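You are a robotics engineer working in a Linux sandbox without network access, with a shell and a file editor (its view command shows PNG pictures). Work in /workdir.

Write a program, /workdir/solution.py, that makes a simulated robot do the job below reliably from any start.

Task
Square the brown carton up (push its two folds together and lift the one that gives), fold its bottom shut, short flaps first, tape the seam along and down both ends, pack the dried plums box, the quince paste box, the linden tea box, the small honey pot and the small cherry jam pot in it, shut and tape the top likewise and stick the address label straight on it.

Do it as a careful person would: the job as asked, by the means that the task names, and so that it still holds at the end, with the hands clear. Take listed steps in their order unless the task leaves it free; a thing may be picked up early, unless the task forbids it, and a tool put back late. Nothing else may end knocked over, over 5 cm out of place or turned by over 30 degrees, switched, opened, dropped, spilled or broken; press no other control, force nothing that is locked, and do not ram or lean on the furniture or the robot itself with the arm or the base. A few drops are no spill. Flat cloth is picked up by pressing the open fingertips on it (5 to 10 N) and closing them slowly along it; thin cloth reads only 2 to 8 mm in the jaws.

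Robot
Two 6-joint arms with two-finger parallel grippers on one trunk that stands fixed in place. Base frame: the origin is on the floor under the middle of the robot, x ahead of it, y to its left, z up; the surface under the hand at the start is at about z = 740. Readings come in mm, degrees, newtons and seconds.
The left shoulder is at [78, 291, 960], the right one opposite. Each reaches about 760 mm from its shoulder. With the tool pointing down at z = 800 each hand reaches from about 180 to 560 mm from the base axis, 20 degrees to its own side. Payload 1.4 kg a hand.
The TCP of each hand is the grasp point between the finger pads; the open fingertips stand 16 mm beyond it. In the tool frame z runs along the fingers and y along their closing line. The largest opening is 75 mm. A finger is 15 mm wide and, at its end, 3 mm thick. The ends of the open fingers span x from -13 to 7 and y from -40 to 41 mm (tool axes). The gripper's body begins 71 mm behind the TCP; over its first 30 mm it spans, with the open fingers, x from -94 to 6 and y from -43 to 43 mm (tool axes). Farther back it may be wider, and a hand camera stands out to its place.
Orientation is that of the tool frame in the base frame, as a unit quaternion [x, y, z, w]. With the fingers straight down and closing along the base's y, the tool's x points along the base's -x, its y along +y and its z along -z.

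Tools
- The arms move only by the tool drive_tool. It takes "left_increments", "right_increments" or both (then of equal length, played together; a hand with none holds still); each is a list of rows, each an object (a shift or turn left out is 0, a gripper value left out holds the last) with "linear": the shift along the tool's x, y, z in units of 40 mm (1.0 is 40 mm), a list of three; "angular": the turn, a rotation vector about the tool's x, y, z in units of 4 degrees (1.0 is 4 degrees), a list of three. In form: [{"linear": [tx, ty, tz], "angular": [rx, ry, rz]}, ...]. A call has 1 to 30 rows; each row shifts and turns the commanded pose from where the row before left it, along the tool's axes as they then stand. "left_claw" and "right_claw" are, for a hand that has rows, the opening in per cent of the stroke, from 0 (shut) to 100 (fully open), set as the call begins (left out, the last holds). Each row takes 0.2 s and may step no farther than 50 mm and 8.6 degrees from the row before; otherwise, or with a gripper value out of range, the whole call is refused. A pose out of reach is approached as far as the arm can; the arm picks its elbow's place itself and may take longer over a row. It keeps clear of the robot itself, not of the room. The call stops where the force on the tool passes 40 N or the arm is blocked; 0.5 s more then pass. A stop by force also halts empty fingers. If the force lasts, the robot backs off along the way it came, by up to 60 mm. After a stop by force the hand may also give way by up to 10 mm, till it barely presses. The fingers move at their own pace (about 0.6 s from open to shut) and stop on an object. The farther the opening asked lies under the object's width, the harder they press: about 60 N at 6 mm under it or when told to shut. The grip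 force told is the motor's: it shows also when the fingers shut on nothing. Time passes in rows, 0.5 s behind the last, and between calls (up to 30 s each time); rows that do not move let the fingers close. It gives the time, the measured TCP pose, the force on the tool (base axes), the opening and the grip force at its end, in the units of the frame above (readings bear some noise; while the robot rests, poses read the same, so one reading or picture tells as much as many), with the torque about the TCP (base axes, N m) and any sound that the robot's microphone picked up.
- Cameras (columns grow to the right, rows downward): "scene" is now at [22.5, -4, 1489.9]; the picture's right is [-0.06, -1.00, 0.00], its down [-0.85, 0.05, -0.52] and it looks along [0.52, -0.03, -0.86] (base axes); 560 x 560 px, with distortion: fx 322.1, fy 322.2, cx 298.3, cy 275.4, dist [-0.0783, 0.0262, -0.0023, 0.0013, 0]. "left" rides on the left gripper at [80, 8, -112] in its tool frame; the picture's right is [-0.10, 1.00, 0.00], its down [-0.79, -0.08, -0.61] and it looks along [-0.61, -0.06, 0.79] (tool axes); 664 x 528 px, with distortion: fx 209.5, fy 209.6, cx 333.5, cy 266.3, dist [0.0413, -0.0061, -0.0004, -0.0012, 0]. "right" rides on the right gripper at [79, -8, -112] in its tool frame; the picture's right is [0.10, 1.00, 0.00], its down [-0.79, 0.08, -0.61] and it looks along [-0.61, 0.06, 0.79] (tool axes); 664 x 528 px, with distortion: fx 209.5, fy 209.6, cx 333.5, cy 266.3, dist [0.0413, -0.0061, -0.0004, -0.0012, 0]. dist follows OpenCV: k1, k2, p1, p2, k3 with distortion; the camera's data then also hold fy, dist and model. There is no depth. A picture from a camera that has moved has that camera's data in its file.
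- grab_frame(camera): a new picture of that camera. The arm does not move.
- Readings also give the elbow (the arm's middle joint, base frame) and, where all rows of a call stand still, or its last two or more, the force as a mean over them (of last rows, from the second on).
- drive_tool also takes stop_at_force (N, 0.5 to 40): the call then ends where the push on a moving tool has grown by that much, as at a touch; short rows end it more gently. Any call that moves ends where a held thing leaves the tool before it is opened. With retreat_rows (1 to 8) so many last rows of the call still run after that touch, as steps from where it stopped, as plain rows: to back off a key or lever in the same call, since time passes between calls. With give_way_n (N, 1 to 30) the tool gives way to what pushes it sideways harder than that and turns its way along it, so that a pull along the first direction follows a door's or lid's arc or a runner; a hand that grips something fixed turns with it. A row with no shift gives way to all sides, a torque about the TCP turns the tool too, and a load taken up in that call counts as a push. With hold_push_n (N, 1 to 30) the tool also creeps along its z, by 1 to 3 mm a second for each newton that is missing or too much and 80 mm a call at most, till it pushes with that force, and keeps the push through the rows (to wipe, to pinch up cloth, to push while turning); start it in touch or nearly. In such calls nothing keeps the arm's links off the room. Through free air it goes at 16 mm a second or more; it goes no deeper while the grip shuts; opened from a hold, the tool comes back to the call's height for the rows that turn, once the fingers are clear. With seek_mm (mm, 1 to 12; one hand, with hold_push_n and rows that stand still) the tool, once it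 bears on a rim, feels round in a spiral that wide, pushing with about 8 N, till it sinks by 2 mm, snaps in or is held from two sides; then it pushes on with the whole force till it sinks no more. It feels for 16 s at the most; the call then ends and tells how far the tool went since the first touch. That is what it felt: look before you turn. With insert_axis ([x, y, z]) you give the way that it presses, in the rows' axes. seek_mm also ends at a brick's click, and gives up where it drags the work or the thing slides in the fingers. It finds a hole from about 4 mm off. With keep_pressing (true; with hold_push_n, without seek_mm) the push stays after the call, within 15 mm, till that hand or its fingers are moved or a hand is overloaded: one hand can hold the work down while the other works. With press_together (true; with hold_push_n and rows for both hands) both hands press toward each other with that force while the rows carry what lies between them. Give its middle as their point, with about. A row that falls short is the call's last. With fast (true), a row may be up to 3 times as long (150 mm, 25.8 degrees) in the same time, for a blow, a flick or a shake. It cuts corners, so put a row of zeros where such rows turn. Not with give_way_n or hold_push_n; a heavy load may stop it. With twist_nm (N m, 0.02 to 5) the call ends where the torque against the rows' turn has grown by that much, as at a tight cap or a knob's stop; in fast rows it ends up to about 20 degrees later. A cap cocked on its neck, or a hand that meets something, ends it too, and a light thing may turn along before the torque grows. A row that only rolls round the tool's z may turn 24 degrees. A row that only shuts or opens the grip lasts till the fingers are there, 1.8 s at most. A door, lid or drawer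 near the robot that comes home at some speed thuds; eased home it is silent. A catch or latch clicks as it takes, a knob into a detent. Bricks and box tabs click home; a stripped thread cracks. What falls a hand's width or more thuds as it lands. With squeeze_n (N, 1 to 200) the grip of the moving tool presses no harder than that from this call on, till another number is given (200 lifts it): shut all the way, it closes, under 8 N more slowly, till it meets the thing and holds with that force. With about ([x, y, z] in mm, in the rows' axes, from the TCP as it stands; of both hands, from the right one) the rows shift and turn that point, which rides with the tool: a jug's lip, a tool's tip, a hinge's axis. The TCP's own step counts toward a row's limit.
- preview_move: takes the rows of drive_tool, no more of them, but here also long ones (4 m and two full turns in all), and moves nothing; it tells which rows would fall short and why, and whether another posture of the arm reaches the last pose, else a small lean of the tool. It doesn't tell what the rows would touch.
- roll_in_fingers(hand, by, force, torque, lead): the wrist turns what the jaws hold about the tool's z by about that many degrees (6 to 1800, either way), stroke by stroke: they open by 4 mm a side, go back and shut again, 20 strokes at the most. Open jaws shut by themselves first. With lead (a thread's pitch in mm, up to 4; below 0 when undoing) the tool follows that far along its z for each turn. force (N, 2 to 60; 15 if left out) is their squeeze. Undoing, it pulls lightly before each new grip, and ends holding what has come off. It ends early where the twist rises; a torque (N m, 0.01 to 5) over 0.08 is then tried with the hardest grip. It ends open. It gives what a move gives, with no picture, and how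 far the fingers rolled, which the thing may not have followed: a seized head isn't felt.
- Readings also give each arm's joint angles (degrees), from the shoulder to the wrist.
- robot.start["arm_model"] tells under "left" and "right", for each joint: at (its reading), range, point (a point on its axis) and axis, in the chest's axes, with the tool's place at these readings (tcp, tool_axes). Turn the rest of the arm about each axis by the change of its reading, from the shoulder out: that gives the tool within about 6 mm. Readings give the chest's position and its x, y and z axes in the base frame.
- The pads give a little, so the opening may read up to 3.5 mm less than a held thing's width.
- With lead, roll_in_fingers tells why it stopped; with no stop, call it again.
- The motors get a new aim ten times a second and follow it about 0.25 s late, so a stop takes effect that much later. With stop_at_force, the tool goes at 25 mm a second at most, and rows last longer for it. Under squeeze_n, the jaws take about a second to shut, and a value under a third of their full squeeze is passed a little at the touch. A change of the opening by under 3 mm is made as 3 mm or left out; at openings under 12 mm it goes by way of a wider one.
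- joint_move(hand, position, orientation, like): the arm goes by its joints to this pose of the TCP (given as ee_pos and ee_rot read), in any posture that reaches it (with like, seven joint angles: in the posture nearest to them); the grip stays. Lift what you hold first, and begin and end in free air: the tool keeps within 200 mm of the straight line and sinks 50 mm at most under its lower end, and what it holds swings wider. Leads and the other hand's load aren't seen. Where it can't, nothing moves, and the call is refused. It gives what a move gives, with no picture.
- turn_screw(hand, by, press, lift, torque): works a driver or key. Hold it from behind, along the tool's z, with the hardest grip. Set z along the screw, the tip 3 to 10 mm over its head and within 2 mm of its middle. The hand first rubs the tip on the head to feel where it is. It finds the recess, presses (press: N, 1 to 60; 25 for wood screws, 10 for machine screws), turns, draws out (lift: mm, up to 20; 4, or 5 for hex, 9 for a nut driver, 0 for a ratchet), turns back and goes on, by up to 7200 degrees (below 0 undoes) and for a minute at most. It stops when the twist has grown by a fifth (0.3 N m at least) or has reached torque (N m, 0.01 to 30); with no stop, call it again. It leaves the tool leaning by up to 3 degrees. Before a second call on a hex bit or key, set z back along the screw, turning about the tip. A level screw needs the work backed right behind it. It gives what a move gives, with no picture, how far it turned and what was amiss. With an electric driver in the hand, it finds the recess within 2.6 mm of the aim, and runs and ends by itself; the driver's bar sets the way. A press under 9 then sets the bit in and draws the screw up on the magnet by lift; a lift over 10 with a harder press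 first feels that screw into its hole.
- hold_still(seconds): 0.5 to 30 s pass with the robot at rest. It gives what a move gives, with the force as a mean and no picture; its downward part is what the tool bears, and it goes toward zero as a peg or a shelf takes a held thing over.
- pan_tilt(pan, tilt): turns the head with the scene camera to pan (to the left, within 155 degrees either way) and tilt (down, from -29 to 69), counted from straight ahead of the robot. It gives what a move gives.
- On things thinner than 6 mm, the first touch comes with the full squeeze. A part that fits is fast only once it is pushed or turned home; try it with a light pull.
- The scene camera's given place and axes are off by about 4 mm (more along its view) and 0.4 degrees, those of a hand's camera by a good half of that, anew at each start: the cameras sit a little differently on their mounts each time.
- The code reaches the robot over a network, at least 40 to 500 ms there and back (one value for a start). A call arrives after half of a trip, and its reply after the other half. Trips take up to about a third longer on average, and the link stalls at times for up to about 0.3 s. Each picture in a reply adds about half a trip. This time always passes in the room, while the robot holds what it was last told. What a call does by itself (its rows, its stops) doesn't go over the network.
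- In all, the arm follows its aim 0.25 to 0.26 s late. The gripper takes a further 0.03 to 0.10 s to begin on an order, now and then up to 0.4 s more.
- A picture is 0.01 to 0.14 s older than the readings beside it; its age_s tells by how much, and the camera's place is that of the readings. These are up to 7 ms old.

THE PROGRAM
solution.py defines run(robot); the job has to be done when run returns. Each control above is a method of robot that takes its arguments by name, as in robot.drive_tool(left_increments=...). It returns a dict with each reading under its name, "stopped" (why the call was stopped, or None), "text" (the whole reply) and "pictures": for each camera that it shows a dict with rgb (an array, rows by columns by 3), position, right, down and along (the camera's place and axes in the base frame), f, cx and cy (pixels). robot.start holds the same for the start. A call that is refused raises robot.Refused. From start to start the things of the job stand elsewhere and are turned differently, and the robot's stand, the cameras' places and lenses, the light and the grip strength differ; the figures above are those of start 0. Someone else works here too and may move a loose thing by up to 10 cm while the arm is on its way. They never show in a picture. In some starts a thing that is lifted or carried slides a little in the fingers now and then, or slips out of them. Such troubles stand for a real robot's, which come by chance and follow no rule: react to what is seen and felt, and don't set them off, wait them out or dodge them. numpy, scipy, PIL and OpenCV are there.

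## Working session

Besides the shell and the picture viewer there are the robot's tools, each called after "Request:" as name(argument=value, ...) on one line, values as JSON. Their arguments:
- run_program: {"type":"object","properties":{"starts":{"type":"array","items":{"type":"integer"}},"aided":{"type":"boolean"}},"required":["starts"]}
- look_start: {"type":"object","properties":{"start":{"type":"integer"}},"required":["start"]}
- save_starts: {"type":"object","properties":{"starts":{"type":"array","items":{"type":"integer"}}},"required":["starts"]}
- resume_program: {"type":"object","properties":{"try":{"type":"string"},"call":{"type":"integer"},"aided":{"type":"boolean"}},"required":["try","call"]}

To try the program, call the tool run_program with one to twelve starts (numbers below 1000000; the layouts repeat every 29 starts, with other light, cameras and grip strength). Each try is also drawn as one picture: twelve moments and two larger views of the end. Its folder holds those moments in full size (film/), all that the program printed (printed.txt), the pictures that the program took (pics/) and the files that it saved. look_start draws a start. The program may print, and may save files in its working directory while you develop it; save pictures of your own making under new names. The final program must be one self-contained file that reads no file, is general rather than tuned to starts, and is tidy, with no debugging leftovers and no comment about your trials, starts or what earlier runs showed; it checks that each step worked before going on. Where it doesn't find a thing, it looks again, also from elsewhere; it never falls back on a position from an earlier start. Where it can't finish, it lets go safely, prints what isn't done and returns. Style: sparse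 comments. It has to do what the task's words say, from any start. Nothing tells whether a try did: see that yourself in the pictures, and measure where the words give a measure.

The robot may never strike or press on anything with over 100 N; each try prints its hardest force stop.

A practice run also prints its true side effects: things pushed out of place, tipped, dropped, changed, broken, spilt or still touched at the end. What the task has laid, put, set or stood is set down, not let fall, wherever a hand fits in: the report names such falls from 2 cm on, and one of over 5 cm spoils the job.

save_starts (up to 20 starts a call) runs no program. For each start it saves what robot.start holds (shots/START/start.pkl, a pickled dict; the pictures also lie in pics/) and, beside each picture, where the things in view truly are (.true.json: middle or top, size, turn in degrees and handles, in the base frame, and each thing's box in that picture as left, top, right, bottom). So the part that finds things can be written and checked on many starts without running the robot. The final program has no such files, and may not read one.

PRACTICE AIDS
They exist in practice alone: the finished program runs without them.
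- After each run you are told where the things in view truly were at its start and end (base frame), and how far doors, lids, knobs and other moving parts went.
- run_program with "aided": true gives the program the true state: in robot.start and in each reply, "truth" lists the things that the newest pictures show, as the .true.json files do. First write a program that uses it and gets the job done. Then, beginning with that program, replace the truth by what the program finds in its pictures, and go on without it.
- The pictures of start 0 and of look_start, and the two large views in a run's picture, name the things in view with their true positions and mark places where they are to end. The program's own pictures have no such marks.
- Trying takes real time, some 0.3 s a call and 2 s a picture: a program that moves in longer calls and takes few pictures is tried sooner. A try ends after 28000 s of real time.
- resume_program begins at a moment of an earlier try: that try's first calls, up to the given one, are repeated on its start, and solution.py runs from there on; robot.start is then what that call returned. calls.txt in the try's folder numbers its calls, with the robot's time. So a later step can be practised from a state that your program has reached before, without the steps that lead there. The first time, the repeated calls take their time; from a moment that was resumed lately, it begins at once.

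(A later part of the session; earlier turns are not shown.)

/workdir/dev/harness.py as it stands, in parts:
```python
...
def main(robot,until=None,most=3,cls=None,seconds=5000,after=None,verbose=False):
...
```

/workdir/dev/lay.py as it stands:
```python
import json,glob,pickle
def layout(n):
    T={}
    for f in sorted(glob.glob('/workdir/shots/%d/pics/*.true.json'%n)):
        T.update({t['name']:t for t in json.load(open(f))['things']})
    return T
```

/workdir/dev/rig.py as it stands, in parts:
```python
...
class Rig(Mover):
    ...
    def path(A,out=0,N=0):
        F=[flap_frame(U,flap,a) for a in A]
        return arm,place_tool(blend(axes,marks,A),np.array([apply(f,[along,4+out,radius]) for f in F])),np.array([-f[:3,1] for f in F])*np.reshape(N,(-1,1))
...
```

Request:
resume_program(try="098_start21", call=159, aided=true)

```text
start 21: the program ran to its end; ended at 395 s after 87 calls; force stops 0; side effects: none; picture: runs/103_start21/film.png
truly, at the start (base frame, mm): brown carton middle [402.0, 90.0, 742.0], turned -58.0 degrees; dried plums box middle [392.0, 307.0, 758.0], turned 111.0 degrees; brown carton inside top [364.0, 66.0, 818.0], turned -58.0 degrees; quince paste box middle [647.0, 463.0, 754.0], turned -134.0 degrees; linden tea box middle [386.0, 567.0, 760.0], turned 12.0 degrees; small honey pot middle [322.0, -353.0, 761.0], turned -58.0 degrees; small cherry jam pot middle [447.0, -396.0, 761.0], turned -163.0 degrees; address label middle [500.0, 323.0, 815.0], turned -89.0 degrees; red tape gun middle [469.0, -224.0, 769.0], turned -6.0 degrees; brown carton right bottom flap middle [427.0, -112.0, 744.0], turned to -0.0 degrees (shut 90.0, open 0.0); brown carton back bottom flap middle [405.0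, -84.0, 751.0], turned to 0.0 degrees (shut 90.0, open 0.0); label feeder middle [526.0, 323.0, 777.0], turned -89.0 degrees
truly, at the end (base frame, mm): dried plums box middle [360.0, 350.0, 758.0], turned -112.0 degrees; brown carton inside top [364.0, 66.0, 818.0], turned -58.0 degrees; quince paste box middle [462.0, 450.0, 754.0], turned 180.0 degrees; linden tea box middle [386.0, 567.0, 760.0], turned 12.0 degrees; small honey pot middle [322.0, -353.0, 761.0], turned -58.0 degrees; small cherry jam pot middle [447.0, -396.0, 761.0], turned -163.0 degrees; address label middle [500.0, 323.0, 815.0], turned -89.0 degrees
truly, parts that move: brown carton right bottom flap turns from 90 (shut) to 0 (open) degrees: -0 at the start, -0 to -0 on the way, -0 at the end; brown carton back bottom flap turns from 90 (shut) to 0 (open) degrees: 0 at the start, 0 to 0 on the way, 0 at the end; brown carton left top flap turns from 90 (shut) to 0 (open) degrees: 0 at the start, 0 to 0 on the way, 0 at the end; brown carton front top flap turns from 90 (shut) to 0 (open) degrees: 0 at the start, 0 to 0 on the way, 0 at the end; brown carton left wall turns from 90 (shut) to 0 (open) degrees: 2 at the start, 2 to 2 on the way, 2 at the end; brown carton back top flap turns from 90 (shut) to 0 (open) degrees: 0 at the start, 0 to 0 on the way, 0 at the end; brown carton left bottom flap turns from 90 (shut) to 0 (open) degrees: 0 at the start, 0 to 0 on the way, 0 at the end; brown carton back wall turns from 90 (shut) to 0 (open) degrees: 178 at the start, 178 to 178 on the way, 178 at the end
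move the tape gun out of the way; troubles 1; sim 394 s, real 244 s
```

Request:
resume_program(try="098_start35", call=213, aided=true)

```text
start 35: the program ran to its end; ended at 463 s after 52 calls; force stops 0; side effects: none; picture: runs/104_start35/film.png
truly, at the start (base frame, mm): brown carton middle [463.0, 11.0, 742.0], turned -97.0 degrees; dried plums box middle [415.0, 216.0, 758.0], turned 133.0 degrees; brown carton inside top [419.0, 17.0, 818.0], turned -97.0 degrees; quince paste box middle [590.0, 430.0, 754.0], turned 40.0 degrees; linden tea box middle [691.0, 184.0, 760.0], turned 124.0 degrees; small honey pot middle [400.0, -522.0, 761.0], turned 72.0 degrees; small cherry jam pot middle [490.0, -544.0, 761.0], turned 7.0 degrees; address label middle [524.0, 295.0, 815.0], turned -102.0 degrees; red tape gun middle [520.0, -357.0, 769.0], turned 13.0 degrees; label feeder middle [550.0, 290.0, 777.0], turned -102.0 degrees; brown carton right bottom flap middle [355.0, -162.0, 744.0], turned to -0.0 degrees (shut 90.0, open 0.0); brown carton right wall middle [440.0, -173.0, 744.0], turned to 2.0 degrees (shut 90.0, open 0.0); brown carton right top flap middle [524.0, -183.0, 744.0], turned to -0.0 degrees (shut 90.0, open 0.0); brown carton back bottom flap middle [356.0, -126.0, 751.0], turned to 0.0 degrees (shut 90.0, open 0.0); brown carton back wall middle [444.0, -138.0, 751.0], turned to 178.0 degrees (shut 90.0, open 0.0)
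truly, at the end (base frame, mm): brown carton middle [463.0, 11.0, 742.0], turned -97.0 degrees; dried plums box middle [396.0, 352.0, 758.0], turned -149.0 degrees; brown carton inside top [419.0, 17.0, 818.0], turned -97.0 degrees; quince paste box middle [471.0, 451.0, 754.0], turned 45.0 degrees; linden tea box middle [369.0, 451.0, 760.0], turned 113.0 degrees; small honey pot middle [499.0, -452.0, 761.0], turned 68.0 degrees; small cherry jam pot middle [490.0, -544.0, 761.0], turned 7.0 degrees; address label middle [524.0, 295.0, 815.0], turned -102.0 degrees
truly, parts that move: brown carton right bottom flap turns from 90 (shut) to 0 (open) degrees: -0 at the start, -0 to -0 on the way, -0 at the end; brown carton right wall turns from 90 (shut) to 0 (open) degrees: 2 at the start, 2 to 2 on the way, 2 at the end; brown carton right top flap turns from 90 (shut) to 0 (open) degrees: -0 at the start, -0 to -0 on the way, -0 at the end; brown carton back bottom flap turns from 90 (shut) to 0 (open) degrees: 0 at the start, 0 to 0 on the way, 0 at the end; brown carton back wall turns from 90 (shut) to 0 (open) degrees: 178 at the start, 178 to 178 on the way, 178 at the end; brown carton front bottom flap turns from 90 (shut) to 0 (open) degrees: 0 at the start, 0 to 0 on the way, 0 at the end; brown carton left bottom flap turns from 90 (shut) to 0 (open) degrees: 0 at the start, 0 to 0 on the way, 0 at the end; brown carton left wall turns from 90 (shut) to 0 (open) degrees: 2 at the start, 2 to 2 on the way, 2 at the end
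move the tape gun out of the way; troubles 0; sim 462 s, real 173 s
```

```bash
cd /workdir; cut -c1-200 runs/103_start21/log.txt; cut -c1-200 runs/104_start35/log.txt
```

```text
resumed /workdir/runs/098_start21/marks.pkl 159 0.0 [ 0.  -0.1  0.   0.   0.  -0.2]
  160   248 MARK 11 move the quince paste box out of the way
  161   248   see quince paste box [647.6 463.8  45.9] err [ 0.6  0.8 -0.1]
  168   258 TROUBLE Trouble('the quince paste box is not where it was') confirm:225<reach:71<take_up:104<set_aside:64<attempt:247
  171   258    truth snap tube 2 [400.6  89.9 820.2] x [ 52.9 -84.8   0.2] z [84.8 52.9  1.3]
  177   270 MARK 11 move the quince paste box out of the way
  178   270   see quince paste box [718.9 408.2  44.8] err [ 0.9  0.2 -0.2]
  189   295       l shove:225<coax:195<set_aside:57<attempt:247 [684. 444. 778.] err [ -5.  -1. -15.  -0.   2.  -0.] lag 14
  190   296 MARK 11 move the quince paste box out of the way
  193   302   see quince paste box [753.7 431.4  18.5] err [0.7 1.4 0.5]
  207   330 MARK 11 move the quince paste box out of the way
  210   337   see quince paste box [740.2 481.1  17.3] err [0.2 1.1 0.3]
  222   354   confirm quince paste box moved [ 4.1  2.7 -0.4] err [ 4.3  3.7 -0.2]
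  230   368   grip left 46.9
  232   371       l take_up:111<set_aside:64<attempt:247 [722. 479. 790.] err [ -5.   0. -16.  -0.   1.   0.] lag 41
  232   371   put quince paste box [470. 455.   0.]
  233   373       l put_down:124<set_aside:65<attempt:247 [712. 476. 795.] err [ -6.   0. -18.  -0.   2.   0.] lag 37
  243   390 MARK 11 move the quince paste box out of the way
  246   394   see quince paste box [461.9 451.6   0.1] err [-0.1  1.6  0.1]
  246   394 END move the tape gun out of the way
resumed /workdir/runs/098_start35/marks.pkl 213 0.0 [ 0.3  0.1  0.2  0.2 -0.1  0. ]
  214   364 MARK 11 move the linden tea box out of the way
  215   364   see linden tea box [693.1 183.2 125.7] err [ 2.1 -0.8  1.7]
  229   394   drag [693.1 183.2 125.7] [657.5 129.9 125.7]
  230   396 MARK 11 move the linden tea box out of the way
  233   402   see linden tea box [659.8 128.4 121.9] err [ 0.8 -0.6 -1.1]
  244   421   confirm linden tea box moved [1.9 2.6 0.9] err [ 2.7  2.  -0.2]
  251   434   grip left 56.0
  253   438   put linden tea box [365. 455.  90.]
  262   456 MARK 11 move the linden tea box out of the way
  265   462   see linden tea box [369.8 450.6 112.8] err [ 0.8 -0.4 -0.2]
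  265   462 END move the tape gun out of the way
```

```bash
cd /workdir; cat > solution.py <<'E'
import sys; sys.path[:0]=['/workdir/src','/workdir/dev']
from harness import *
def run(robot): main(robot,most=7,seconds=3200)
E
rm -rf old/src_105; cp -r src old/src_105
export OMP_NUM_THREADS=1 OPENBLAS_NUM_THREADS=1
(nice -n 15 timeout 3000 python3 dev/dry.py 0 1 2 9 10 11 12 14 15 17 18 20 23 24 25 26 27 > /tmp/dry2.txt 2>&1 &) ; free -m
```

```text
               total        used        free      shared  buff/cache   available
Mem:            3984         314        3704          13         179        3670
Swap:              0           0           0
```

Request:
run_program(starts=[62,71,66,48,64,50,38,72,31,45,52,61], aided=true)

```text
start 62: the program ran to its end; ended at 2063 s after 1168 calls; force stops 0; side effects: none; picture: runs/105_start62/film.png
truly, at the start (base frame, mm): brown carton middle [359.0, 86.0, 742.0], turned -60.0 degrees; dried plums box middle [343.0, 301.0, 758.0], turned -89.0 degrees; brown carton inside top [320.0, 64.0, 818.0], turned -60.0 degrees; quince paste box middle [321.0, 521.0, 754.0], turned 31.0 degrees; linden tea box middle [479.0, 465.0, 760.0], turned -162.0 degrees; small honey pot middle [449.0, -499.0, 761.0], turned -13.0 degrees; small cherry jam pot middle [556.0, -445.0, 761.0], turned 42.0 degrees; address label middle [428.0, 308.0, 815.0], turned -87.0 degrees; label feeder middle [454.0, 309.0, 777.0], turned -87.0 degrees; brown carton front bottom flap middle [282.0, 42.0, 742.0], turned to 0.0 degrees (shut 90.0, open 0.0); brown carton left bottom flap middle [268.0, 74.0, 748.0], turned to 0.0 degrees (shut 90.0, open 0.0); brown carton back bottom flap middle [356.0, -88.0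, 751.0], turned to 0.0 degrees (shut 90.0, open 0.0); brown carton left top flap middle [415.0, 159.0, 748.0], turned to 0.0 degrees (shut 90.0, open 0.0); brown carton left wall middle [341.0, 117.0, 748.0], turned to 2.0 degrees (shut 90.0, open 0.0); brown carton back wall middle [433.0, -44.0, 751.0], turned to 178.0 degrees (shut 90.0, open 0.0); brown carton front top flap middle [436.0, 130.0, 742.0], turned to 0.0 degrees (shut 90.0, open 0.0)
truly, at the end (base frame, mm): address label middle [434.0, -61.0, 845.0], turned -150.0 degrees
truly, parts that move: brown carton front bottom flap turns from 90 (shut) to 0 (open) degrees: 0 at the start, 0 to 90.3 on the way, 90.2 at the end; brown carton left bottom flap turns from 90 (shut) to 0 (open) degrees: 0 at the start, 0 to 139.9 on the way, 89.7 at the end; brown carton back bottom flap turns from 90 (shut) to 0 (open) degrees: 0 at the start, -17.5 to 90.3 on the way, 90 at the end; brown carton left top flap turns from 90 (shut) to 0 (open) degrees: 0 at the start, 0 to 139.3 on the way, 89.9 at the end; brown carton left wall turns from 90 (shut) to 0 (open) degrees: 2 at the start, 2 to 135 on the way, 89.8 at the end; brown carton back wall turns from 90 (shut) to 0 (open) degrees: 178 at the start, 45 to 178 on the way, 90.2 at the end; brown carton front top flap turns from 90 (shut) to 0 (open) degrees: 0 at the start, -0.1 to 90.3 on the way, 90.1 at the end; brown carton back top flap turns from 90 (shut) to 0 (open) degrees: 0 at the start, -0.1 to 90.3 on the way, 90.2 at the end
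ALL DONE; troubles 0; sim 2063 s, real 4972 s

start 71: the program ran to its end; ended at 2458 s after 1298 calls; force stops 0; side effects: none; picture: runs/105_start71/film.png
truly, at the start (base frame, mm): brown carton middle [315.0, 115.0, 742.0], turned -6.0 degrees; dried plums box middle [590.0, 415.0, 758.0], turned 67.0 degrees; brown carton inside top [310.0, 71.0, 818.0], turned -6.0 degrees; quince paste box middle [294.0, 310.0, 754.0], turned -41.0 degrees; linden tea box middle [307.0, 414.0, 760.0], turned 170.0 degrees; small honey pot middle [464.0, -412.0, 761.0], turned -76.0 degrees; small cherry jam pot middle [349.0, -470.0, 761.0], turned -148.0 degrees; address label middle [427.0, 347.0, 815.0], turned -117.0 degrees; red tape gun middle [354.0, -221.0, 769.0], turned 6.0 degrees; label feeder middle [450.0, 336.0, 777.0], turned -117.0 degrees; brown carton left top flap middle [289.0, 203.0, 748.0], turned to 0.0 degrees (shut 90.0, open 0.0); brown carton front top flap middle [324.0, 203.0, 742.0], turned to 0.0 degrees (shut 90.0, open 0.0)
truly, at the end (base frame, mm): brown carton middle [530.0, 36.0, 792.0], turned -81.0 degrees; address label middle [484.0, 26.0, 845.0], turned -171.0 degrees
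truly, parts that move: brown carton left top flap turns from 90 (shut) to 0 (open) degrees: 0 at the start, -1.3 to 133 on the way, 89.9 at the end; brown carton front top flap turns from 90 (shut) to 0 (open) degrees: 0 at the start, -2.5 to 90.3 on the way, 90.2 at the end; brown carton left wall turns from 90 (shut) to 0 (open) degrees: 2 at the start, 2 to 135 on the way, 89.8 at the end; brown carton back top flap turns from 90 (shut) to 0 (open) degrees: 0 at the start, -1.3 to 90.3 on the way, 90.1 at the end; brown carton back wall turns from 90 (shut) to 0 (open) degrees: 178 at the start, 45 to 178 on the way, 90.2 at the end; brown carton left bottom flap turns from 90 (shut) to 0 (open) degrees: 0 at the start, 0 to 142.3 on the way, 89.7 at the end; brown carton front bottom flap turns from 90 (shut) to 0 (open) degrees: 0 at the start, -0.5 to 90.3 on the way, 90 at the end; brown carton back bottom flap turns from 90 (shut) to 0 (open) degrees: 0 at the start, -17.5 to 90.3 on the way, 90 at the end
ALL DONE; troubles 0; sim 2458 s, real 5662 s

start 66: the program ran to its end; ended at 1362 s after 696 calls; force stops 0; side effects: none; picture: runs/105_start66/film.png
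truly, at the start (base frame, mm): dried plums box middle [476.0, 333.0, 758.0], turned 145.0 degrees; brown carton inside top [506.0, 129.0, 818.0], turned -117.0 degrees; quince paste box middle [468.0, 520.0, 754.0], turned -143.0 degrees; linden tea box middle [659.0, 579.0, 760.0], turned 60.0 degrees; small honey pot middle [516.0, -415.0, 761.0], turned -100.0 degrees; small cherry jam pot middle [607.0, -409.0, 761.0], turned 112.0 degrees; address label middle [614.0, 339.0, 815.0], turned -82.0 degrees; brown carton right bottom flap middle [387.0, -18.0, 744.0], turned to -0.0 degrees (shut 90.0, open 0.0); brown carton back bottom flap middle [399.0, 15.0, 751.0], turned to 0.0 degrees (shut 90.0, open 0.0); brown carton back wall middle [479.0, -25.0, 751.0], turned to 178.0 degrees (shut 90.0, open 0.0); brown carton front bottom flap middle [467.0, 149.0, 742.0], turned to 0.0 degrees (shut 90.0, open 0.0); brown carton back top flap middle [558.0, -65.0, 751.0], turned to 0.0 degrees (shut 90.0, open 0.0); brown carton left bottom flap middle [486.0, 178.0, 748.0], turned to 0.0 degrees (shut 90.0, open 0.0); brown carton left wall middle [562.0, 140.0, 748.0], turned to 2.0 degrees (shut 90.0, open 0.0); brown carton front top flap middle [625.0, 69.0, 742.0], turned to 0.0 degrees (shut 90.0, open 0.0); brown carton left top flap middle [638.0, 102.0, 748.0], turned to 0.0 degrees (shut 90.0, open 0.0)
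truly, at the end (base frame, mm): brown carton middle [501.0, -6.0, 792.0], turned -90.0 degrees; dried plums box middle [471.0, -56.0, 765.0], turned 89.0 degrees; quince paste box middle [468.0, 520.0, 754.0], turned -143.0 degrees; linden tea box middle [415.0, 421.0, 760.0], turned 49.0 degrees; small honey pot middle [516.0, -415.0, 761.0], turned -100.0 degrees; small cherry jam pot middle [394.0, -389.0, 761.0], turned 141.0 degrees; address label middle [614.0, 339.0, 815.0], turned -82.0 degrees; red tape gun middle [398.0, -531.0, 769.0], turned 30.0 degrees
truly, parts that move: brown carton right bottom flap turns from 90 (shut) to 0 (open) degrees: -0 at the start, -0 to 142.4 on the way, 89.8 at the end; brown carton back bottom flap turns from 90 (shut) to 0 (open) degrees: 0 at the start, -15.2 to 90.3 on the way, 90.1 at the end; brown carton back wall turns from 90 (shut) to 0 (open) degrees: 178 at the start, 45 to 178 on the way, 88.7 at the end; brown carton front bottom flap turns from 90 (shut) to 0 (open) degrees: 0 at the start, -1.1 to 90.3 on the way, 90.1 at the end; brown carton back top flap turns from 90 (shut) to 0 (open) degrees: 0 at the start, -0.7 to 5.7 on the way, 4.5 at the end; brown carton left bottom flap turns from 90 (shut) to 0 (open) degrees: 0 at the start, 0 to 144.6 on the way, 89.8 at the end; brown carton left wall turns from 90 (shut) to 0 (open) degrees: 2 at the start, 2 to 135 on the way, 91.3 at the end; brown carton front top flap turns from 90 (shut) to 0 (open) degrees: 0 at the start, -1.5 to 2.1 on the way, 0.8 at the end
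GAVE UP at pack the linden tea box; troubles 8; sim 1350 s, real 2655 s

start 48: the program ran to its end; ended at 2157 s after 1180 calls; force stops 0; side effects: none; picture: runs/105_start48/film.png
truly, at the start (base frame, mm): brown carton middle [454.0, 14.0, 742.0], turned -103.0 degrees; dried plums box middle [419.0, 219.0, 758.0], turned -165.0 degrees; brown carton inside top [411.0, 24.0, 818.0], turned -103.0 degrees; quince paste box middle [356.0, 320.0, 754.0], turned 167.0 degrees; linden tea box middle [579.0, 419.0, 760.0], turned 75.0 degrees; small honey pot middle [421.0, -495.0, 761.0], turned -119.0 degrees; small cherry jam pot middle [539.0, -537.0, 761.0], turned -174.0 degrees; address label middle [573.0, 237.0, 815.0], turned -59.0 degrees; red tape gun middle [495.0, -351.0, 769.0], turned 0.0 degrees; brown carton right bottom flap middle [331.0, -148.0, 744.0], turned to -0.0 degrees (shut 90.0, open 0.0); brown carton right wall middle [414.0, -167.0, 744.0], turned to 2.0 degrees (shut 90.0, open 0.0); brown carton back bottom flap middle [335.0, -113.0, 751.0], turned to 0.0 degrees (shut 90.0, open 0.0); brown carton back wall middle [422.0, -132.0, 751.0], turned to 178.0 degrees (shut 90.0, open 0.0); brown carton back top flap middle [508.0, -152.0, 751.0], turned to 0.0 degrees (shut 90.0, open 0.0)
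truly, at the end (base frame, mm): brown carton middle [522.0, -25.0, 792.0], turned -57.0 degrees; address label middle [492.0, -64.0, 845.0], turned -148.0 degrees
truly, parts that move: brown carton right bottom flap turns from 90 (shut) to 0 (open) degrees: -0 at the start, -0 to 145.1 on the way, 89.8 at the end; brown carton right wall turns from 90 (shut) to 0 (open) degrees: 2 at the start, 2 to 135 on the way, 89.4 at the end; brown carton back bottom flap turns from 90 (shut) to 0 (open) degrees: 0 at the start, -17.5 to 90.3 on the way, 90 at the end; brown carton back wall turns from 90 (shut) to 0 (open) degrees: 178 at the start, 45 to 178 on the way, 90.6 at the end; brown carton back top flap turns from 90 (shut) to 0 (open) degrees: 0 at the start, -0.5 to 90.3 on the way, 90.1 at the end; brown carton left bottom flap turns from 90 (shut) to 0 (open) degrees: 0 at the start, 0 to 139.4 on the way, 89.7 at the end; brown carton front bottom flap turns from 90 (shut) to 0 (open) degrees: 0 at the start, -0.1 to 90.3 on the way, 90 at the end; brown carton left wall turns from 90 (shut) to 0 (open) degrees: 2 at the start, 2 to 135 on the way, 89.4 at the end
ALL DONE; troubles 2; sim 2157 s, real 5051 s

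start 64: the program ran to its end; ended at 2388 s after 1316 calls; force stops 0; side effects: none; picture: runs/105_start64/film.png
truly, at the start (base frame, mm): brown carton middle [463.0, 11.0, 742.0], turned -97.0 degrees; dried plums box middle [415.0, 216.0, 758.0], turned 133.0 degrees; brown carton inside top [419.0, 16.0, 818.0], turned -97.0 degrees; quince paste box middle [590.0, 430.0, 754.0], turned 40.0 degrees; linden tea box middle [691.0, 184.0, 760.0], turned 124.0 degrees; small honey pot middle [400.0, -522.0, 761.0], turned 72.0 degrees; small cherry jam pot middle [490.0, -545.0, 761.0], turned 7.0 degrees; address label middle [524.0, 295.0, 815.0], turned -102.0 degrees; red tape gun middle [520.0, -357.0, 769.0], turned 13.0 degrees; label feeder middle [550.0, 290.0, 777.0], turned -102.0 degrees; brown carton right bottom flap middle [355.0, -162.0, 744.0], turned to -0.0 degrees (shut 90.0, open 0.0); brown carton right wall middle [440.0, -173.0, 744.0], turned to 2.0 degrees (shut 90.0, open 0.0); brown carton back bottom flap middle [356.0, -127.0, 751.0], turned to 0.0 degrees (shut 90.0, open 0.0); brown carton back wall middle [444.0, -138.0, 751.0], turned to 178.0 degrees (shut 90.0, open 0.0)
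truly, at the end (base frame, mm): address label middle [510.0, -120.0, 845.0], turned -138.0 degrees
truly, parts that move: brown carton right bottom flap turns from 90 (shut) to 0 (open) degrees: -0 at the start, -0 to 138.8 on the way, 89.7 at the end; brown carton right wall turns from 90 (shut) to 0 (open) degrees: 2 at the start, 2 to 135 on the way, 89.9 at the end; brown carton back bottom flap turns from 90 (shut) to 0 (open) degrees: 0 at the start, -13.7 to 90.3 on the way, 90 at the end; brown carton back wall turns from 90 (shut) to 0 (open) degrees: 178 at the start, 45 to 178 on the way, 90.1 at the end; brown carton front bottom flap turns from 90 (shut) to 0 (open) degrees: 0 at the start, 0 to 90.3 on the way, 90.1 at the end; brown carton left bottom flap turns from 90 (shut) to 0 (open) degrees: 0 at the start, 0 to 145 on the way, 89.7 at the end; brown carton left wall turns from 90 (shut) to 0 (open) degrees: 2 at the start, 2 to 135 on the way, 89.9 at the end; brown carton front top flap turns from 90 (shut) to 0 (open) degrees: 0 at the start, -1.3 to 90.3 on the way, 90.2 at the end
ALL DONE; troubles 2; sim 2388 s, real 5341 s

start 50: the program ran to its end; ended at 2170 s after 1251 calls; force stops 1, the hardest at 40 N; side effects: none; picture: runs/105_start50/film.png
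truly, at the start (base frame, mm): brown carton middle [402.0, 90.0, 742.0], turned -58.0 degrees; dried plums box middle [392.0, 307.0, 758.0], turned 111.0 degrees; brown carton inside top [364.0, 66.0, 818.0], turned -58.0 degrees; quince paste box middle [647.0, 463.0, 754.0], turned -134.0 degrees; linden tea box middle [386.0, 567.0, 760.0], turned 12.0 degrees; small honey pot middle [322.0, -353.0, 761.0], turned -58.0 degrees; small cherry jam pot middle [447.0, -396.0, 761.0], turned -163.0 degrees; address label middle [500.0, 323.0, 815.0], turned -89.0 degrees; red tape gun middle [469.0, -224.0, 769.0], turned -6.0 degrees; brown carton right bottom flap middle [427.0, -112.0, 744.0], turned to -0.0 degrees (shut 90.0, open 0.0); brown carton back bottom flap middle [405.0, -84.0, 751.0], turned to 0.0 degrees (shut 90.0, open 0.0); label feeder middle [526.0, 323.0, 777.0], turned -89.0 degrees
truly, at the end (base frame, mm): address label middle [470.0, 13.0, 845.0], turned -158.0 degrees
truly, parts that move: brown carton right bottom flap turns from 90 (shut) to 0 (open) degrees: -0 at the start, -0 to 139.5 on the way, 89.8 at the end; brown carton back bottom flap turns from 90 (shut) to 0 (open) degrees: 0 at the start, -17 to 90.3 on the way, 90 at the end; brown carton left bottom flap turns from 90 (shut) to 0 (open) degrees: 0 at the start, 0 to 144.8 on the way, 89.7 at the end; brown carton left wall turns from 90 (shut) to 0 (open) degrees: 2 at the start, 2 to 134.9 on the way, 89.8 at the end; brown carton front bottom flap turns from 90 (shut) to 0 (open) degrees: 0 at the start, 0 to 90.3 on the way, 90 at the end; brown carton left top flap turns from 90 (shut) to 0 (open) degrees: 0 at the start, 0 to 125.3 on the way, 89.9 at the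 end; brown carton front top flap turns from 90 (shut) to 0 (open) degrees: 0 at the start, -1.6 to 90.3 on the way, 90.2 at the end; brown carton back wall turns from 90 (shut) to 0 (open) degrees: 178 at the start, 45.1 to 178 on the way, 90.2 at the end
ALL DONE; troubles 2; sim 2169 s, real 4908 s

start 38: the program ran to its end; ended at 2079 s after 1144 calls; force stops 0; side effects: none; picture: runs/105_start38/film.png
truly, at the start (base frame, mm): brown carton middle [434.0, 42.0, 742.0], turned -89.0 degrees; dried plums box middle [336.0, 253.0, 758.0], turned -143.0 degrees; brown carton inside top [389.0, 41.0, 818.0], turned -89.0 degrees; quince paste box middle [405.0, 446.0, 754.0], turned 116.0 degrees; linden tea box middle [638.0, 394.0, 760.0], turned -62.0 degrees; small honey pot middle [524.0, -448.0, 761.0], turned -157.0 degrees; small cherry jam pot middle [409.0, -434.0, 761.0], turned 140.0 degrees; address label middle [537.0, 247.0, 815.0], turned -76.0 degrees; red tape gun middle [482.0, -301.0, 769.0], turned 4.0 degrees; brown carton right bottom flap middle [353.0, -145.0, 744.0], turned to -0.0 degrees (shut 90.0, open 0.0); brown carton back bottom flap middle [348.0, -110.0, 751.0], turned to 0.0 degrees (shut 90.0, open 0.0); brown carton right wall middle [438.0, -143.0, 744.0], turned to 2.0 degrees (shut 90.0, open 0.0); brown carton back wall middle [437.0, -108.0, 751.0], turned to 178.0 degrees (shut 90.0, open 0.0)
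truly, at the end (base frame, mm): address label middle [485.0, -41.0, 845.0], turned -145.0 degrees
truly, parts that move: brown carton right bottom flap turns from 90 (shut) to 0 (open) degrees: -0 at the start, -0 to 140 on the way, 89.8 at the end; brown carton back bottom flap turns from 90 (shut) to 0 (open) degrees: 0 at the start, -16.1 to 90.3 on the way, 90 at the end; brown carton right wall turns from 90 (shut) to 0 (open) degrees: 2 at the start, 2 to 135 on the way, 89.8 at the end; brown carton back wall turns from 90 (shut) to 0 (open) degrees: 178 at the start, 45 to 178 on the way, 90.2 at the end; brown carton left wall turns from 90 (shut) to 0 (open) degrees: 2 at the start, 2 to 135 on the way, 89.8 at the end; brown carton left top flap turns from 90 (shut) to 0 (open) degrees: 0 at the start, 0 to 130.1 on the way, 89.9 at the end; brown carton front top flap turns from 90 (shut) to 0 (open) degrees: 0 at the start, -0.3 to 90.3 on the way, 90.2 at the end; brown carton left bottom flap turns from 90 (shut) to 0 (open) degrees: 0 at the start, 0 to 139.7 on the way, 89.8 at the end
ALL DONE; troubles 0; sim 2079 s, real 4901 s

start 72: the program ran to its end; ended at 2171 s after 1225 calls; force stops 0; side effects: none; picture: runs/105_start72/film.png
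truly, at the start (base frame, mm): brown carton middle [466.0, 81.0, 742.0], turned -87.0 degrees; dried plums box middle [504.0, 276.0, 758.0], turned 36.0 degrees; brown carton inside top [422.0, 78.0, 818.0], turned -87.0 degrees; quince paste box middle [524.0, 457.0, 754.0], turned 22.0 degrees; linden tea box middle [657.0, 101.0, 760.0], turned -60.0 degrees; small honey pot middle [433.0, -446.0, 761.0], turned 65.0 degrees; small cherry jam pot middle [647.0, -485.0, 761.0], turned 167.0 degrees; address label middle [611.0, 290.0, 815.0], turned -86.0 degrees; red tape gun middle [491.0, -248.0, 769.0], turned 2.0 degrees; brown carton right bottom flap middle [390.0, -108.0, 744.0], turned to -0.0 degrees (shut 90.0, open 0.0); brown carton back bottom flap middle [384.0, -73.0, 751.0], turned to 0.0 degrees (shut 90.0, open 0.0); brown carton right wall middle [475.0, -104.0, 744.0], turned to 2.0 degrees (shut 90.0, open 0.0)
truly, at the end (base frame, mm): address label middle [465.0, -2.0, 845.0], turned -152.0 degrees
truly, parts that move: brown carton right bottom flap turns from 90 (shut) to 0 (open) degrees: -0 at the start, -0 to 133.4 on the way, 89.7 at the end; brown carton back bottom flap turns from 90 (shut) to 0 (open) degrees: 0 at the start, -15 to 90.3 on the way, 90 at the end; brown carton right wall turns from 90 (shut) to 0 (open) degrees: 2 at the start, 2 to 135 on the way, 89.8 at the end; brown carton left bottom flap turns from 90 (shut) to 0 (open) degrees: 0 at the start, 0 to 144.2 on the way, 89.7 at the end; brown carton left wall turns from 90 (shut) to 0 (open) degrees: 2 at the start, 2 to 135 on the way, 89.8 at the end; brown carton front bottom flap turns from 90 (shut) to 0 (open) degrees: 0 at the start, -4.4 to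 90.3 on the way, 90.1 at the end; brown carton left top flap turns from 90 (shut) to 0 (open) degrees: 0 at the start, -0.1 to 139.7 on the way, 89.9 at the end; brown carton front top flap turns from 90 (shut) to 0 (open) degrees: 0 at the start, -1.5 to 90.3 on the way, 90.2 at the end
ALL DONE; troubles 0; sim 2170 s, real 4910 s

start 31: the program ran to its end; ended at 2205 s after 1332 calls; force stops 0; side effects: none; picture: runs/105_start31/film.png
truly, at the start (base frame, mm): brown carton middle [433.0, 69.0, 742.0], turned -90.0 degrees; dried plums box middle [402.0, 268.0, 758.0], turned -91.0 degrees; brown carton inside top [389.0, 69.0, 818.0], turned -90.0 degrees; quince paste box middle [707.0, 418.0, 754.0], turned 114.0 degrees; linden tea box middle [484.0, 496.0, 760.0], turned 130.0 degrees; small honey pot middle [420.0, -479.0, 761.0], turned -72.0 degrees; small cherry jam pot middle [565.0, -423.0, 761.0], turned -109.0 degrees; address label middle [555.0, 275.0, 815.0], turned -73.0 degrees; brown carton left bottom flap middle [348.0, 104.0, 748.0], turned to 0.0 degrees (shut 90.0, open 0.0); brown carton left wall middle [433.0, 104.0, 748.0], turned to 2.0 degrees (shut 90.0, open 0.0); label feeder middle [580.0, 283.0, 777.0], turned -73.0 degrees; brown carton front bottom flap middle [344.0, 69.0, 742.0], turned to 0.0 degrees (shut 90.0, open 0.0); brown carton left top flap middle [518.0, 105.0, 748.0], turned to 0.0 degrees (shut 90.0, open 0.0); red tape gun middle [469.0, -272.0, 769.0], turned -8.0 degrees; brown carton front top flap middle [522.0, 70.0, 742.0], turned to 0.0 degrees (shut 90.0, open 0.0); brown carton right bottom flap middle [349.0, -116.0, 744.0], turned to -0.0 degrees (shut 90.0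, open 0.0)
truly, at the end (base frame, mm): address label middle [488.0, -21.0, 845.0], turned -148.0 degrees
truly, parts that move: brown carton left bottom flap turns from 90 (shut) to 0 (open) degrees: 0 at the start, 0 to 144.9 on the way, 89.8 at the end; brown carton left wall turns from 90 (shut) to 0 (open) degrees: 2 at the start, 2 to 135 on the way, 89.6 at the end; brown carton front bottom flap turns from 90 (shut) to 0 (open) degrees: 0 at the start, -3.6 to 90.3 on the way, 90 at the end; brown carton left top flap turns from 90 (shut) to 0 (open) degrees: 0 at the start, 0 to 132 on the way, 89.9 at the end; brown carton front top flap turns from 90 (shut) to 0 (open) degrees: 0 at the start, -1.5 to 90.3 on the way, 90.2 at the end; brown carton right bottom flap turns from 90 (shut) to 0 (open) degrees: -0 at the start, -0 to 144.4 on the way, 89.7 at the end; brown carton right wall turns from 90 (shut) to 0 (open) degrees: 2 at the start, 2 to 135 on the way, 89.6 at the end; brown carton back bottom flap turns from 90 (shut) to 0 (open) degrees: 0 at the start, -16.4 to 90.3 on the way, 90 at the end
ALL DONE; troubles 3; sim 2205 s, real 4972 s

start 45: the program ran to its end; ended at 727 s after 506 calls; force stops 0; side effects: none; picture: runs/105_start45/film.png
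truly, at the start (base frame, mm): brown carton middle [498.0, 72.0, 742.0], turned -78.0 degrees; dried plums box middle [553.0, 241.0, 758.0], turned 5.0 degrees; brown carton inside top [455.0, 62.0, 818.0], turned -78.0 degrees; quince paste box middle [471.0, 438.0, 754.0], turned 37.0 degrees; linden tea box middle [673.0, 446.0, 760.0], turned 89.0 degrees; small honey pot middle [508.0, -472.0, 761.0], turned 42.0 degrees; small cherry jam pot middle [726.0, -435.0, 761.0], turned 123.0 degrees; address label middle [673.0, 290.0, 815.0], turned -109.0 degrees; brown carton back bottom flap middle [443.0, -94.0, 751.0], turned to 0.0 degrees (shut 90.0, open 0.0); brown carton front bottom flap middle [412.0, 53.0, 742.0], turned to 0.0 degrees (shut 90.0, open 0.0); brown carton left bottom flap middle [408.0, 88.0, 748.0], turned to 0.0 degrees (shut 90.0, open 0.0); brown carton back wall middle [530.0, -75.0, 751.0], turned to 178.0 degrees (shut 90.0, open 0.0); brown carton left wall middle [491.0, 106.0, 748.0], turned to 2.0 degrees (shut 90.0, open 0.0); brown carton back top flap middle [617.0, -56.0, 751.0], turned to 0.0 degrees (shut 90.0, open 0.0); brown carton front top flap middle [585.0, 91.0, 742.0], turned to 0.0 degrees (shut 90.0, open 0.0); brown carton left top flap middle [574.0, 124.0, 748.0], turned to 0.0 degrees (shut 90.0, open 0.0)
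truly, at the end (base frame, mm): brown carton middle [503.0, -103.0, 866.0], turned 17.0 degrees; dried plums box middle [483.0, 347.0, 758.0], turned 30.0 degrees; quince paste box middle [407.0, 420.0, 754.0], turned 0.0 degrees; linden tea box middle [448.0, 510.0, 760.0], turned 3.0 degrees; small honey pot middle [427.0, -417.0, 761.0], turned -18.0 degrees; small cherry jam pot middle [553.0, -414.0, 761.0], turned -178.0 degrees; address label middle [673.0, 290.0, 815.0], turned -109.0 degrees; red tape gun middle [436.0, -562.0, 769.0], turned 31.0 degrees
truly, parts that move: brown carton back bottom flap turns from 90 (shut) to 0 (open) degrees: 0 at the start, -17.8 to 7.1 on the way, 1.4 at the end; brown carton front bottom flap turns from 90 (shut) to 0 (open) degrees: 0 at the start, -1.4 to 0.1 on the way, 0.1 at the end; brown carton left bottom flap turns from 90 (shut) to 0 (open) degrees: 0 at the start, 0 to 2.9 on the way, 1.4 at the end; brown carton back wall turns from 90 (shut) to 0 (open) degrees: 178 at the start, 45 to 178 on the way, 121 at the end; brown carton left wall turns from 90 (shut) to 0 (open) degrees: 2 at the start, 2 to 135 on the way, 59 at the end; brown carton back top flap turns from 90 (shut) to 0 (open) degrees: 0 at the start, -0.9 to 1.2 on the way, -0.5 at the end; brown carton front top flap turns from 90 (shut) to 0 (open) degrees: 0 at the start, 0 to 0.8 on the way, 0.3 at the end; brown carton left top flap turns from 90 (shut) to 0 (open) degrees: 0 at the start, 0 to 0.1 on the way, 0.1 at the end
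GAVE UP at fold a long flap of the bottom; troubles 8; sim 725 s, real 1499 s

start 52: the program ran to its end; ended at 2571 s after 1502 calls; force stops 1, the hardest at 40 N; side effects: none; picture: runs/105_start52/film.png
truly, at the start (base frame, mm): brown carton middle [460.0, 13.0, 742.0], turned -84.0 degrees; dried plums box middle [345.0, 222.0, 758.0], turned -66.0 degrees; brown carton inside top [416.0, 8.0, 818.0], turned -84.0 degrees; quince paste box middle [352.0, 384.0, 754.0], turned -79.0 degrees; linden tea box middle [681.0, 377.0, 760.0], turned -51.0 degrees; small honey pot middle [398.0, -563.0, 761.0], turned -77.0 degrees; small cherry jam pot middle [637.0, -111.0, 761.0], turned -27.0 degrees; address label middle [546.0, 217.0, 815.0], turned -76.0 degrees; red tape gun middle [438.0, -329.0, 769.0], turned 1.0 degrees; brown carton right bottom flap middle [395.0, -180.0, 744.0], turned to -0.0 degrees (shut 90.0, open 0.0); brown carton back bottom flap middle [387.0, -145.0, 751.0], turned to 0.0 degrees (shut 90.0, open 0.0); brown carton back wall middle [476.0, -136.0, 751.0], turned to 178.0 degrees (shut 90.0, open 0.0)
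truly, at the end (base frame, mm): address label middle [487.0, -53.0, 845.0], turned -146.0 degrees
truly, parts that move: brown carton right bottom flap turns from 90 (shut) to 0 (open) degrees: -0 at the start, -0 to 142.2 on the way, 89.8 at the end; brown carton back bottom flap turns from 90 (shut) to 0 (open) degrees: 0 at the start, -17.4 to 90.3 on the way, 90 at the end; brown carton back wall turns from 90 (shut) to 0 (open) degrees: 178 at the start, 45 to 178 on the way, 90.2 at the end; brown carton left wall turns from 90 (shut) to 0 (open) degrees: 2 at the start, 2 to 135 on the way, 89.8 at the end; brown carton left top flap turns from 90 (shut) to 0 (open) degrees: 0 at the start, 0 to 135 on the way, 89.9 at the end; brown carton front top flap turns from 90 (shut) to 0 (open) degrees: 0 at the start, -2.5 to 90.3 on the way, 90.2 at the end; brown carton left bottom flap turns from 90 (shut) to 0 (open) degrees: 0 at the start, 0 to 144.2 on the way, 89.7 at the end; brown carton front bottom flap turns from 90 (shut) to 0 (open) degrees: 0 at the start, -5.1 to 90.3 on the way, 90.2 at the end
ALL DONE; troubles 7; sim 2571 s, real 5920 s

start 61: the program ran to its end; ended at 2147 s after 1236 calls; force stops 0; side effects: none; picture: runs/105_start61/film.png
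truly, at the start (base frame, mm): brown carton middle [440.0, 54.0, 742.0], turned -112.0 degrees; dried plums box middle [316.0, 279.0, 758.0], turned 106.0 degrees; brown carton inside top [399.0, 70.0, 818.0], turned -112.0 degrees; quince paste box middle [619.0, 394.0, 754.0], turned -72.0 degrees; linden tea box middle [401.0, 542.0, 760.0], turned 60.0 degrees; small honey pot middle [635.0, -436.0, 761.0], turned -166.0 degrees; small cherry jam pot middle [338.0, -526.0, 761.0], turned 69.0 degrees; address label middle [464.0, 301.0, 815.0], turned -65.0 degrees; red tape gun middle [443.0, -322.0, 769.0], turned -1.0 degrees; label feeder middle [488.0, 312.0, 777.0], turned -65.0 degrees; brown carton right wall middle [371.0, -118.0, 744.0], turned to 2.0 degrees (shut 90.0, open 0.0); brown carton right top flap middle [450.0, -150.0, 744.0], turned to -0.0 degrees (shut 90.0, open 0.0); brown carton right bottom flap middle [293.0, -87.0, 744.0], turned to -0.0 degrees (shut 90.0, open 0.0); brown carton back wall middle [384.0, -86.0, 751.0], turned to 178.0 degrees (shut 90.0, open 0.0); brown carton back top flap middle [467.0, -119.0, 751.0], turned to 0.0 degrees (shut 90.0, open 0.0); brown carton back bottom flap middle [302.0, -53.0, 751.0], turned to 0.0 degrees (shut 90.0, open 0.0)
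truly, at the end (base frame, mm): address label middle [469.0, -71.0, 845.0], turned -152.0 degrees
truly, parts that move: brown carton right wall turns from 90 (shut) to 0 (open) degrees: 2 at the start, 2 to 135 on the way, 89.8 at the end; brown carton right top flap turns from 90 (shut) to 0 (open) degrees: -0 at the start, -0 to 108.3 on the way, 89.9 at the end; brown carton right bottom flap turns from 90 (shut) to 0 (open) degrees: -0 at the start, -0 to 139.8 on the way, 89.8 at the end; brown carton back wall turns from 90 (shut) to 0 (open) degrees: 178 at the start, 45 to 178 on the way, 90.2 at the end; brown carton back top flap turns from 90 (shut) to 0 (open) degrees: 0 at the start, -0.1 to 90.3 on the way, 90.1 at the end; brown carton back bottom flap turns from 90 (shut) to 0 (open) degrees: 0 at the start, -17.6 to 90.3 on the way, 90 at the end; brown carton left wall turns from 90 (shut) to 0 (open) degrees: 2 at the start, 2 to 135 on the way, 89.8 at the end; brown carton front top flap turns from 90 (shut) to 0 (open) degrees: 0 at the start, -2.6 to 90.3 on the way, 90.2 at the end
ALL DONE; troubles 0; sim 2147 s, real 4962 s
```

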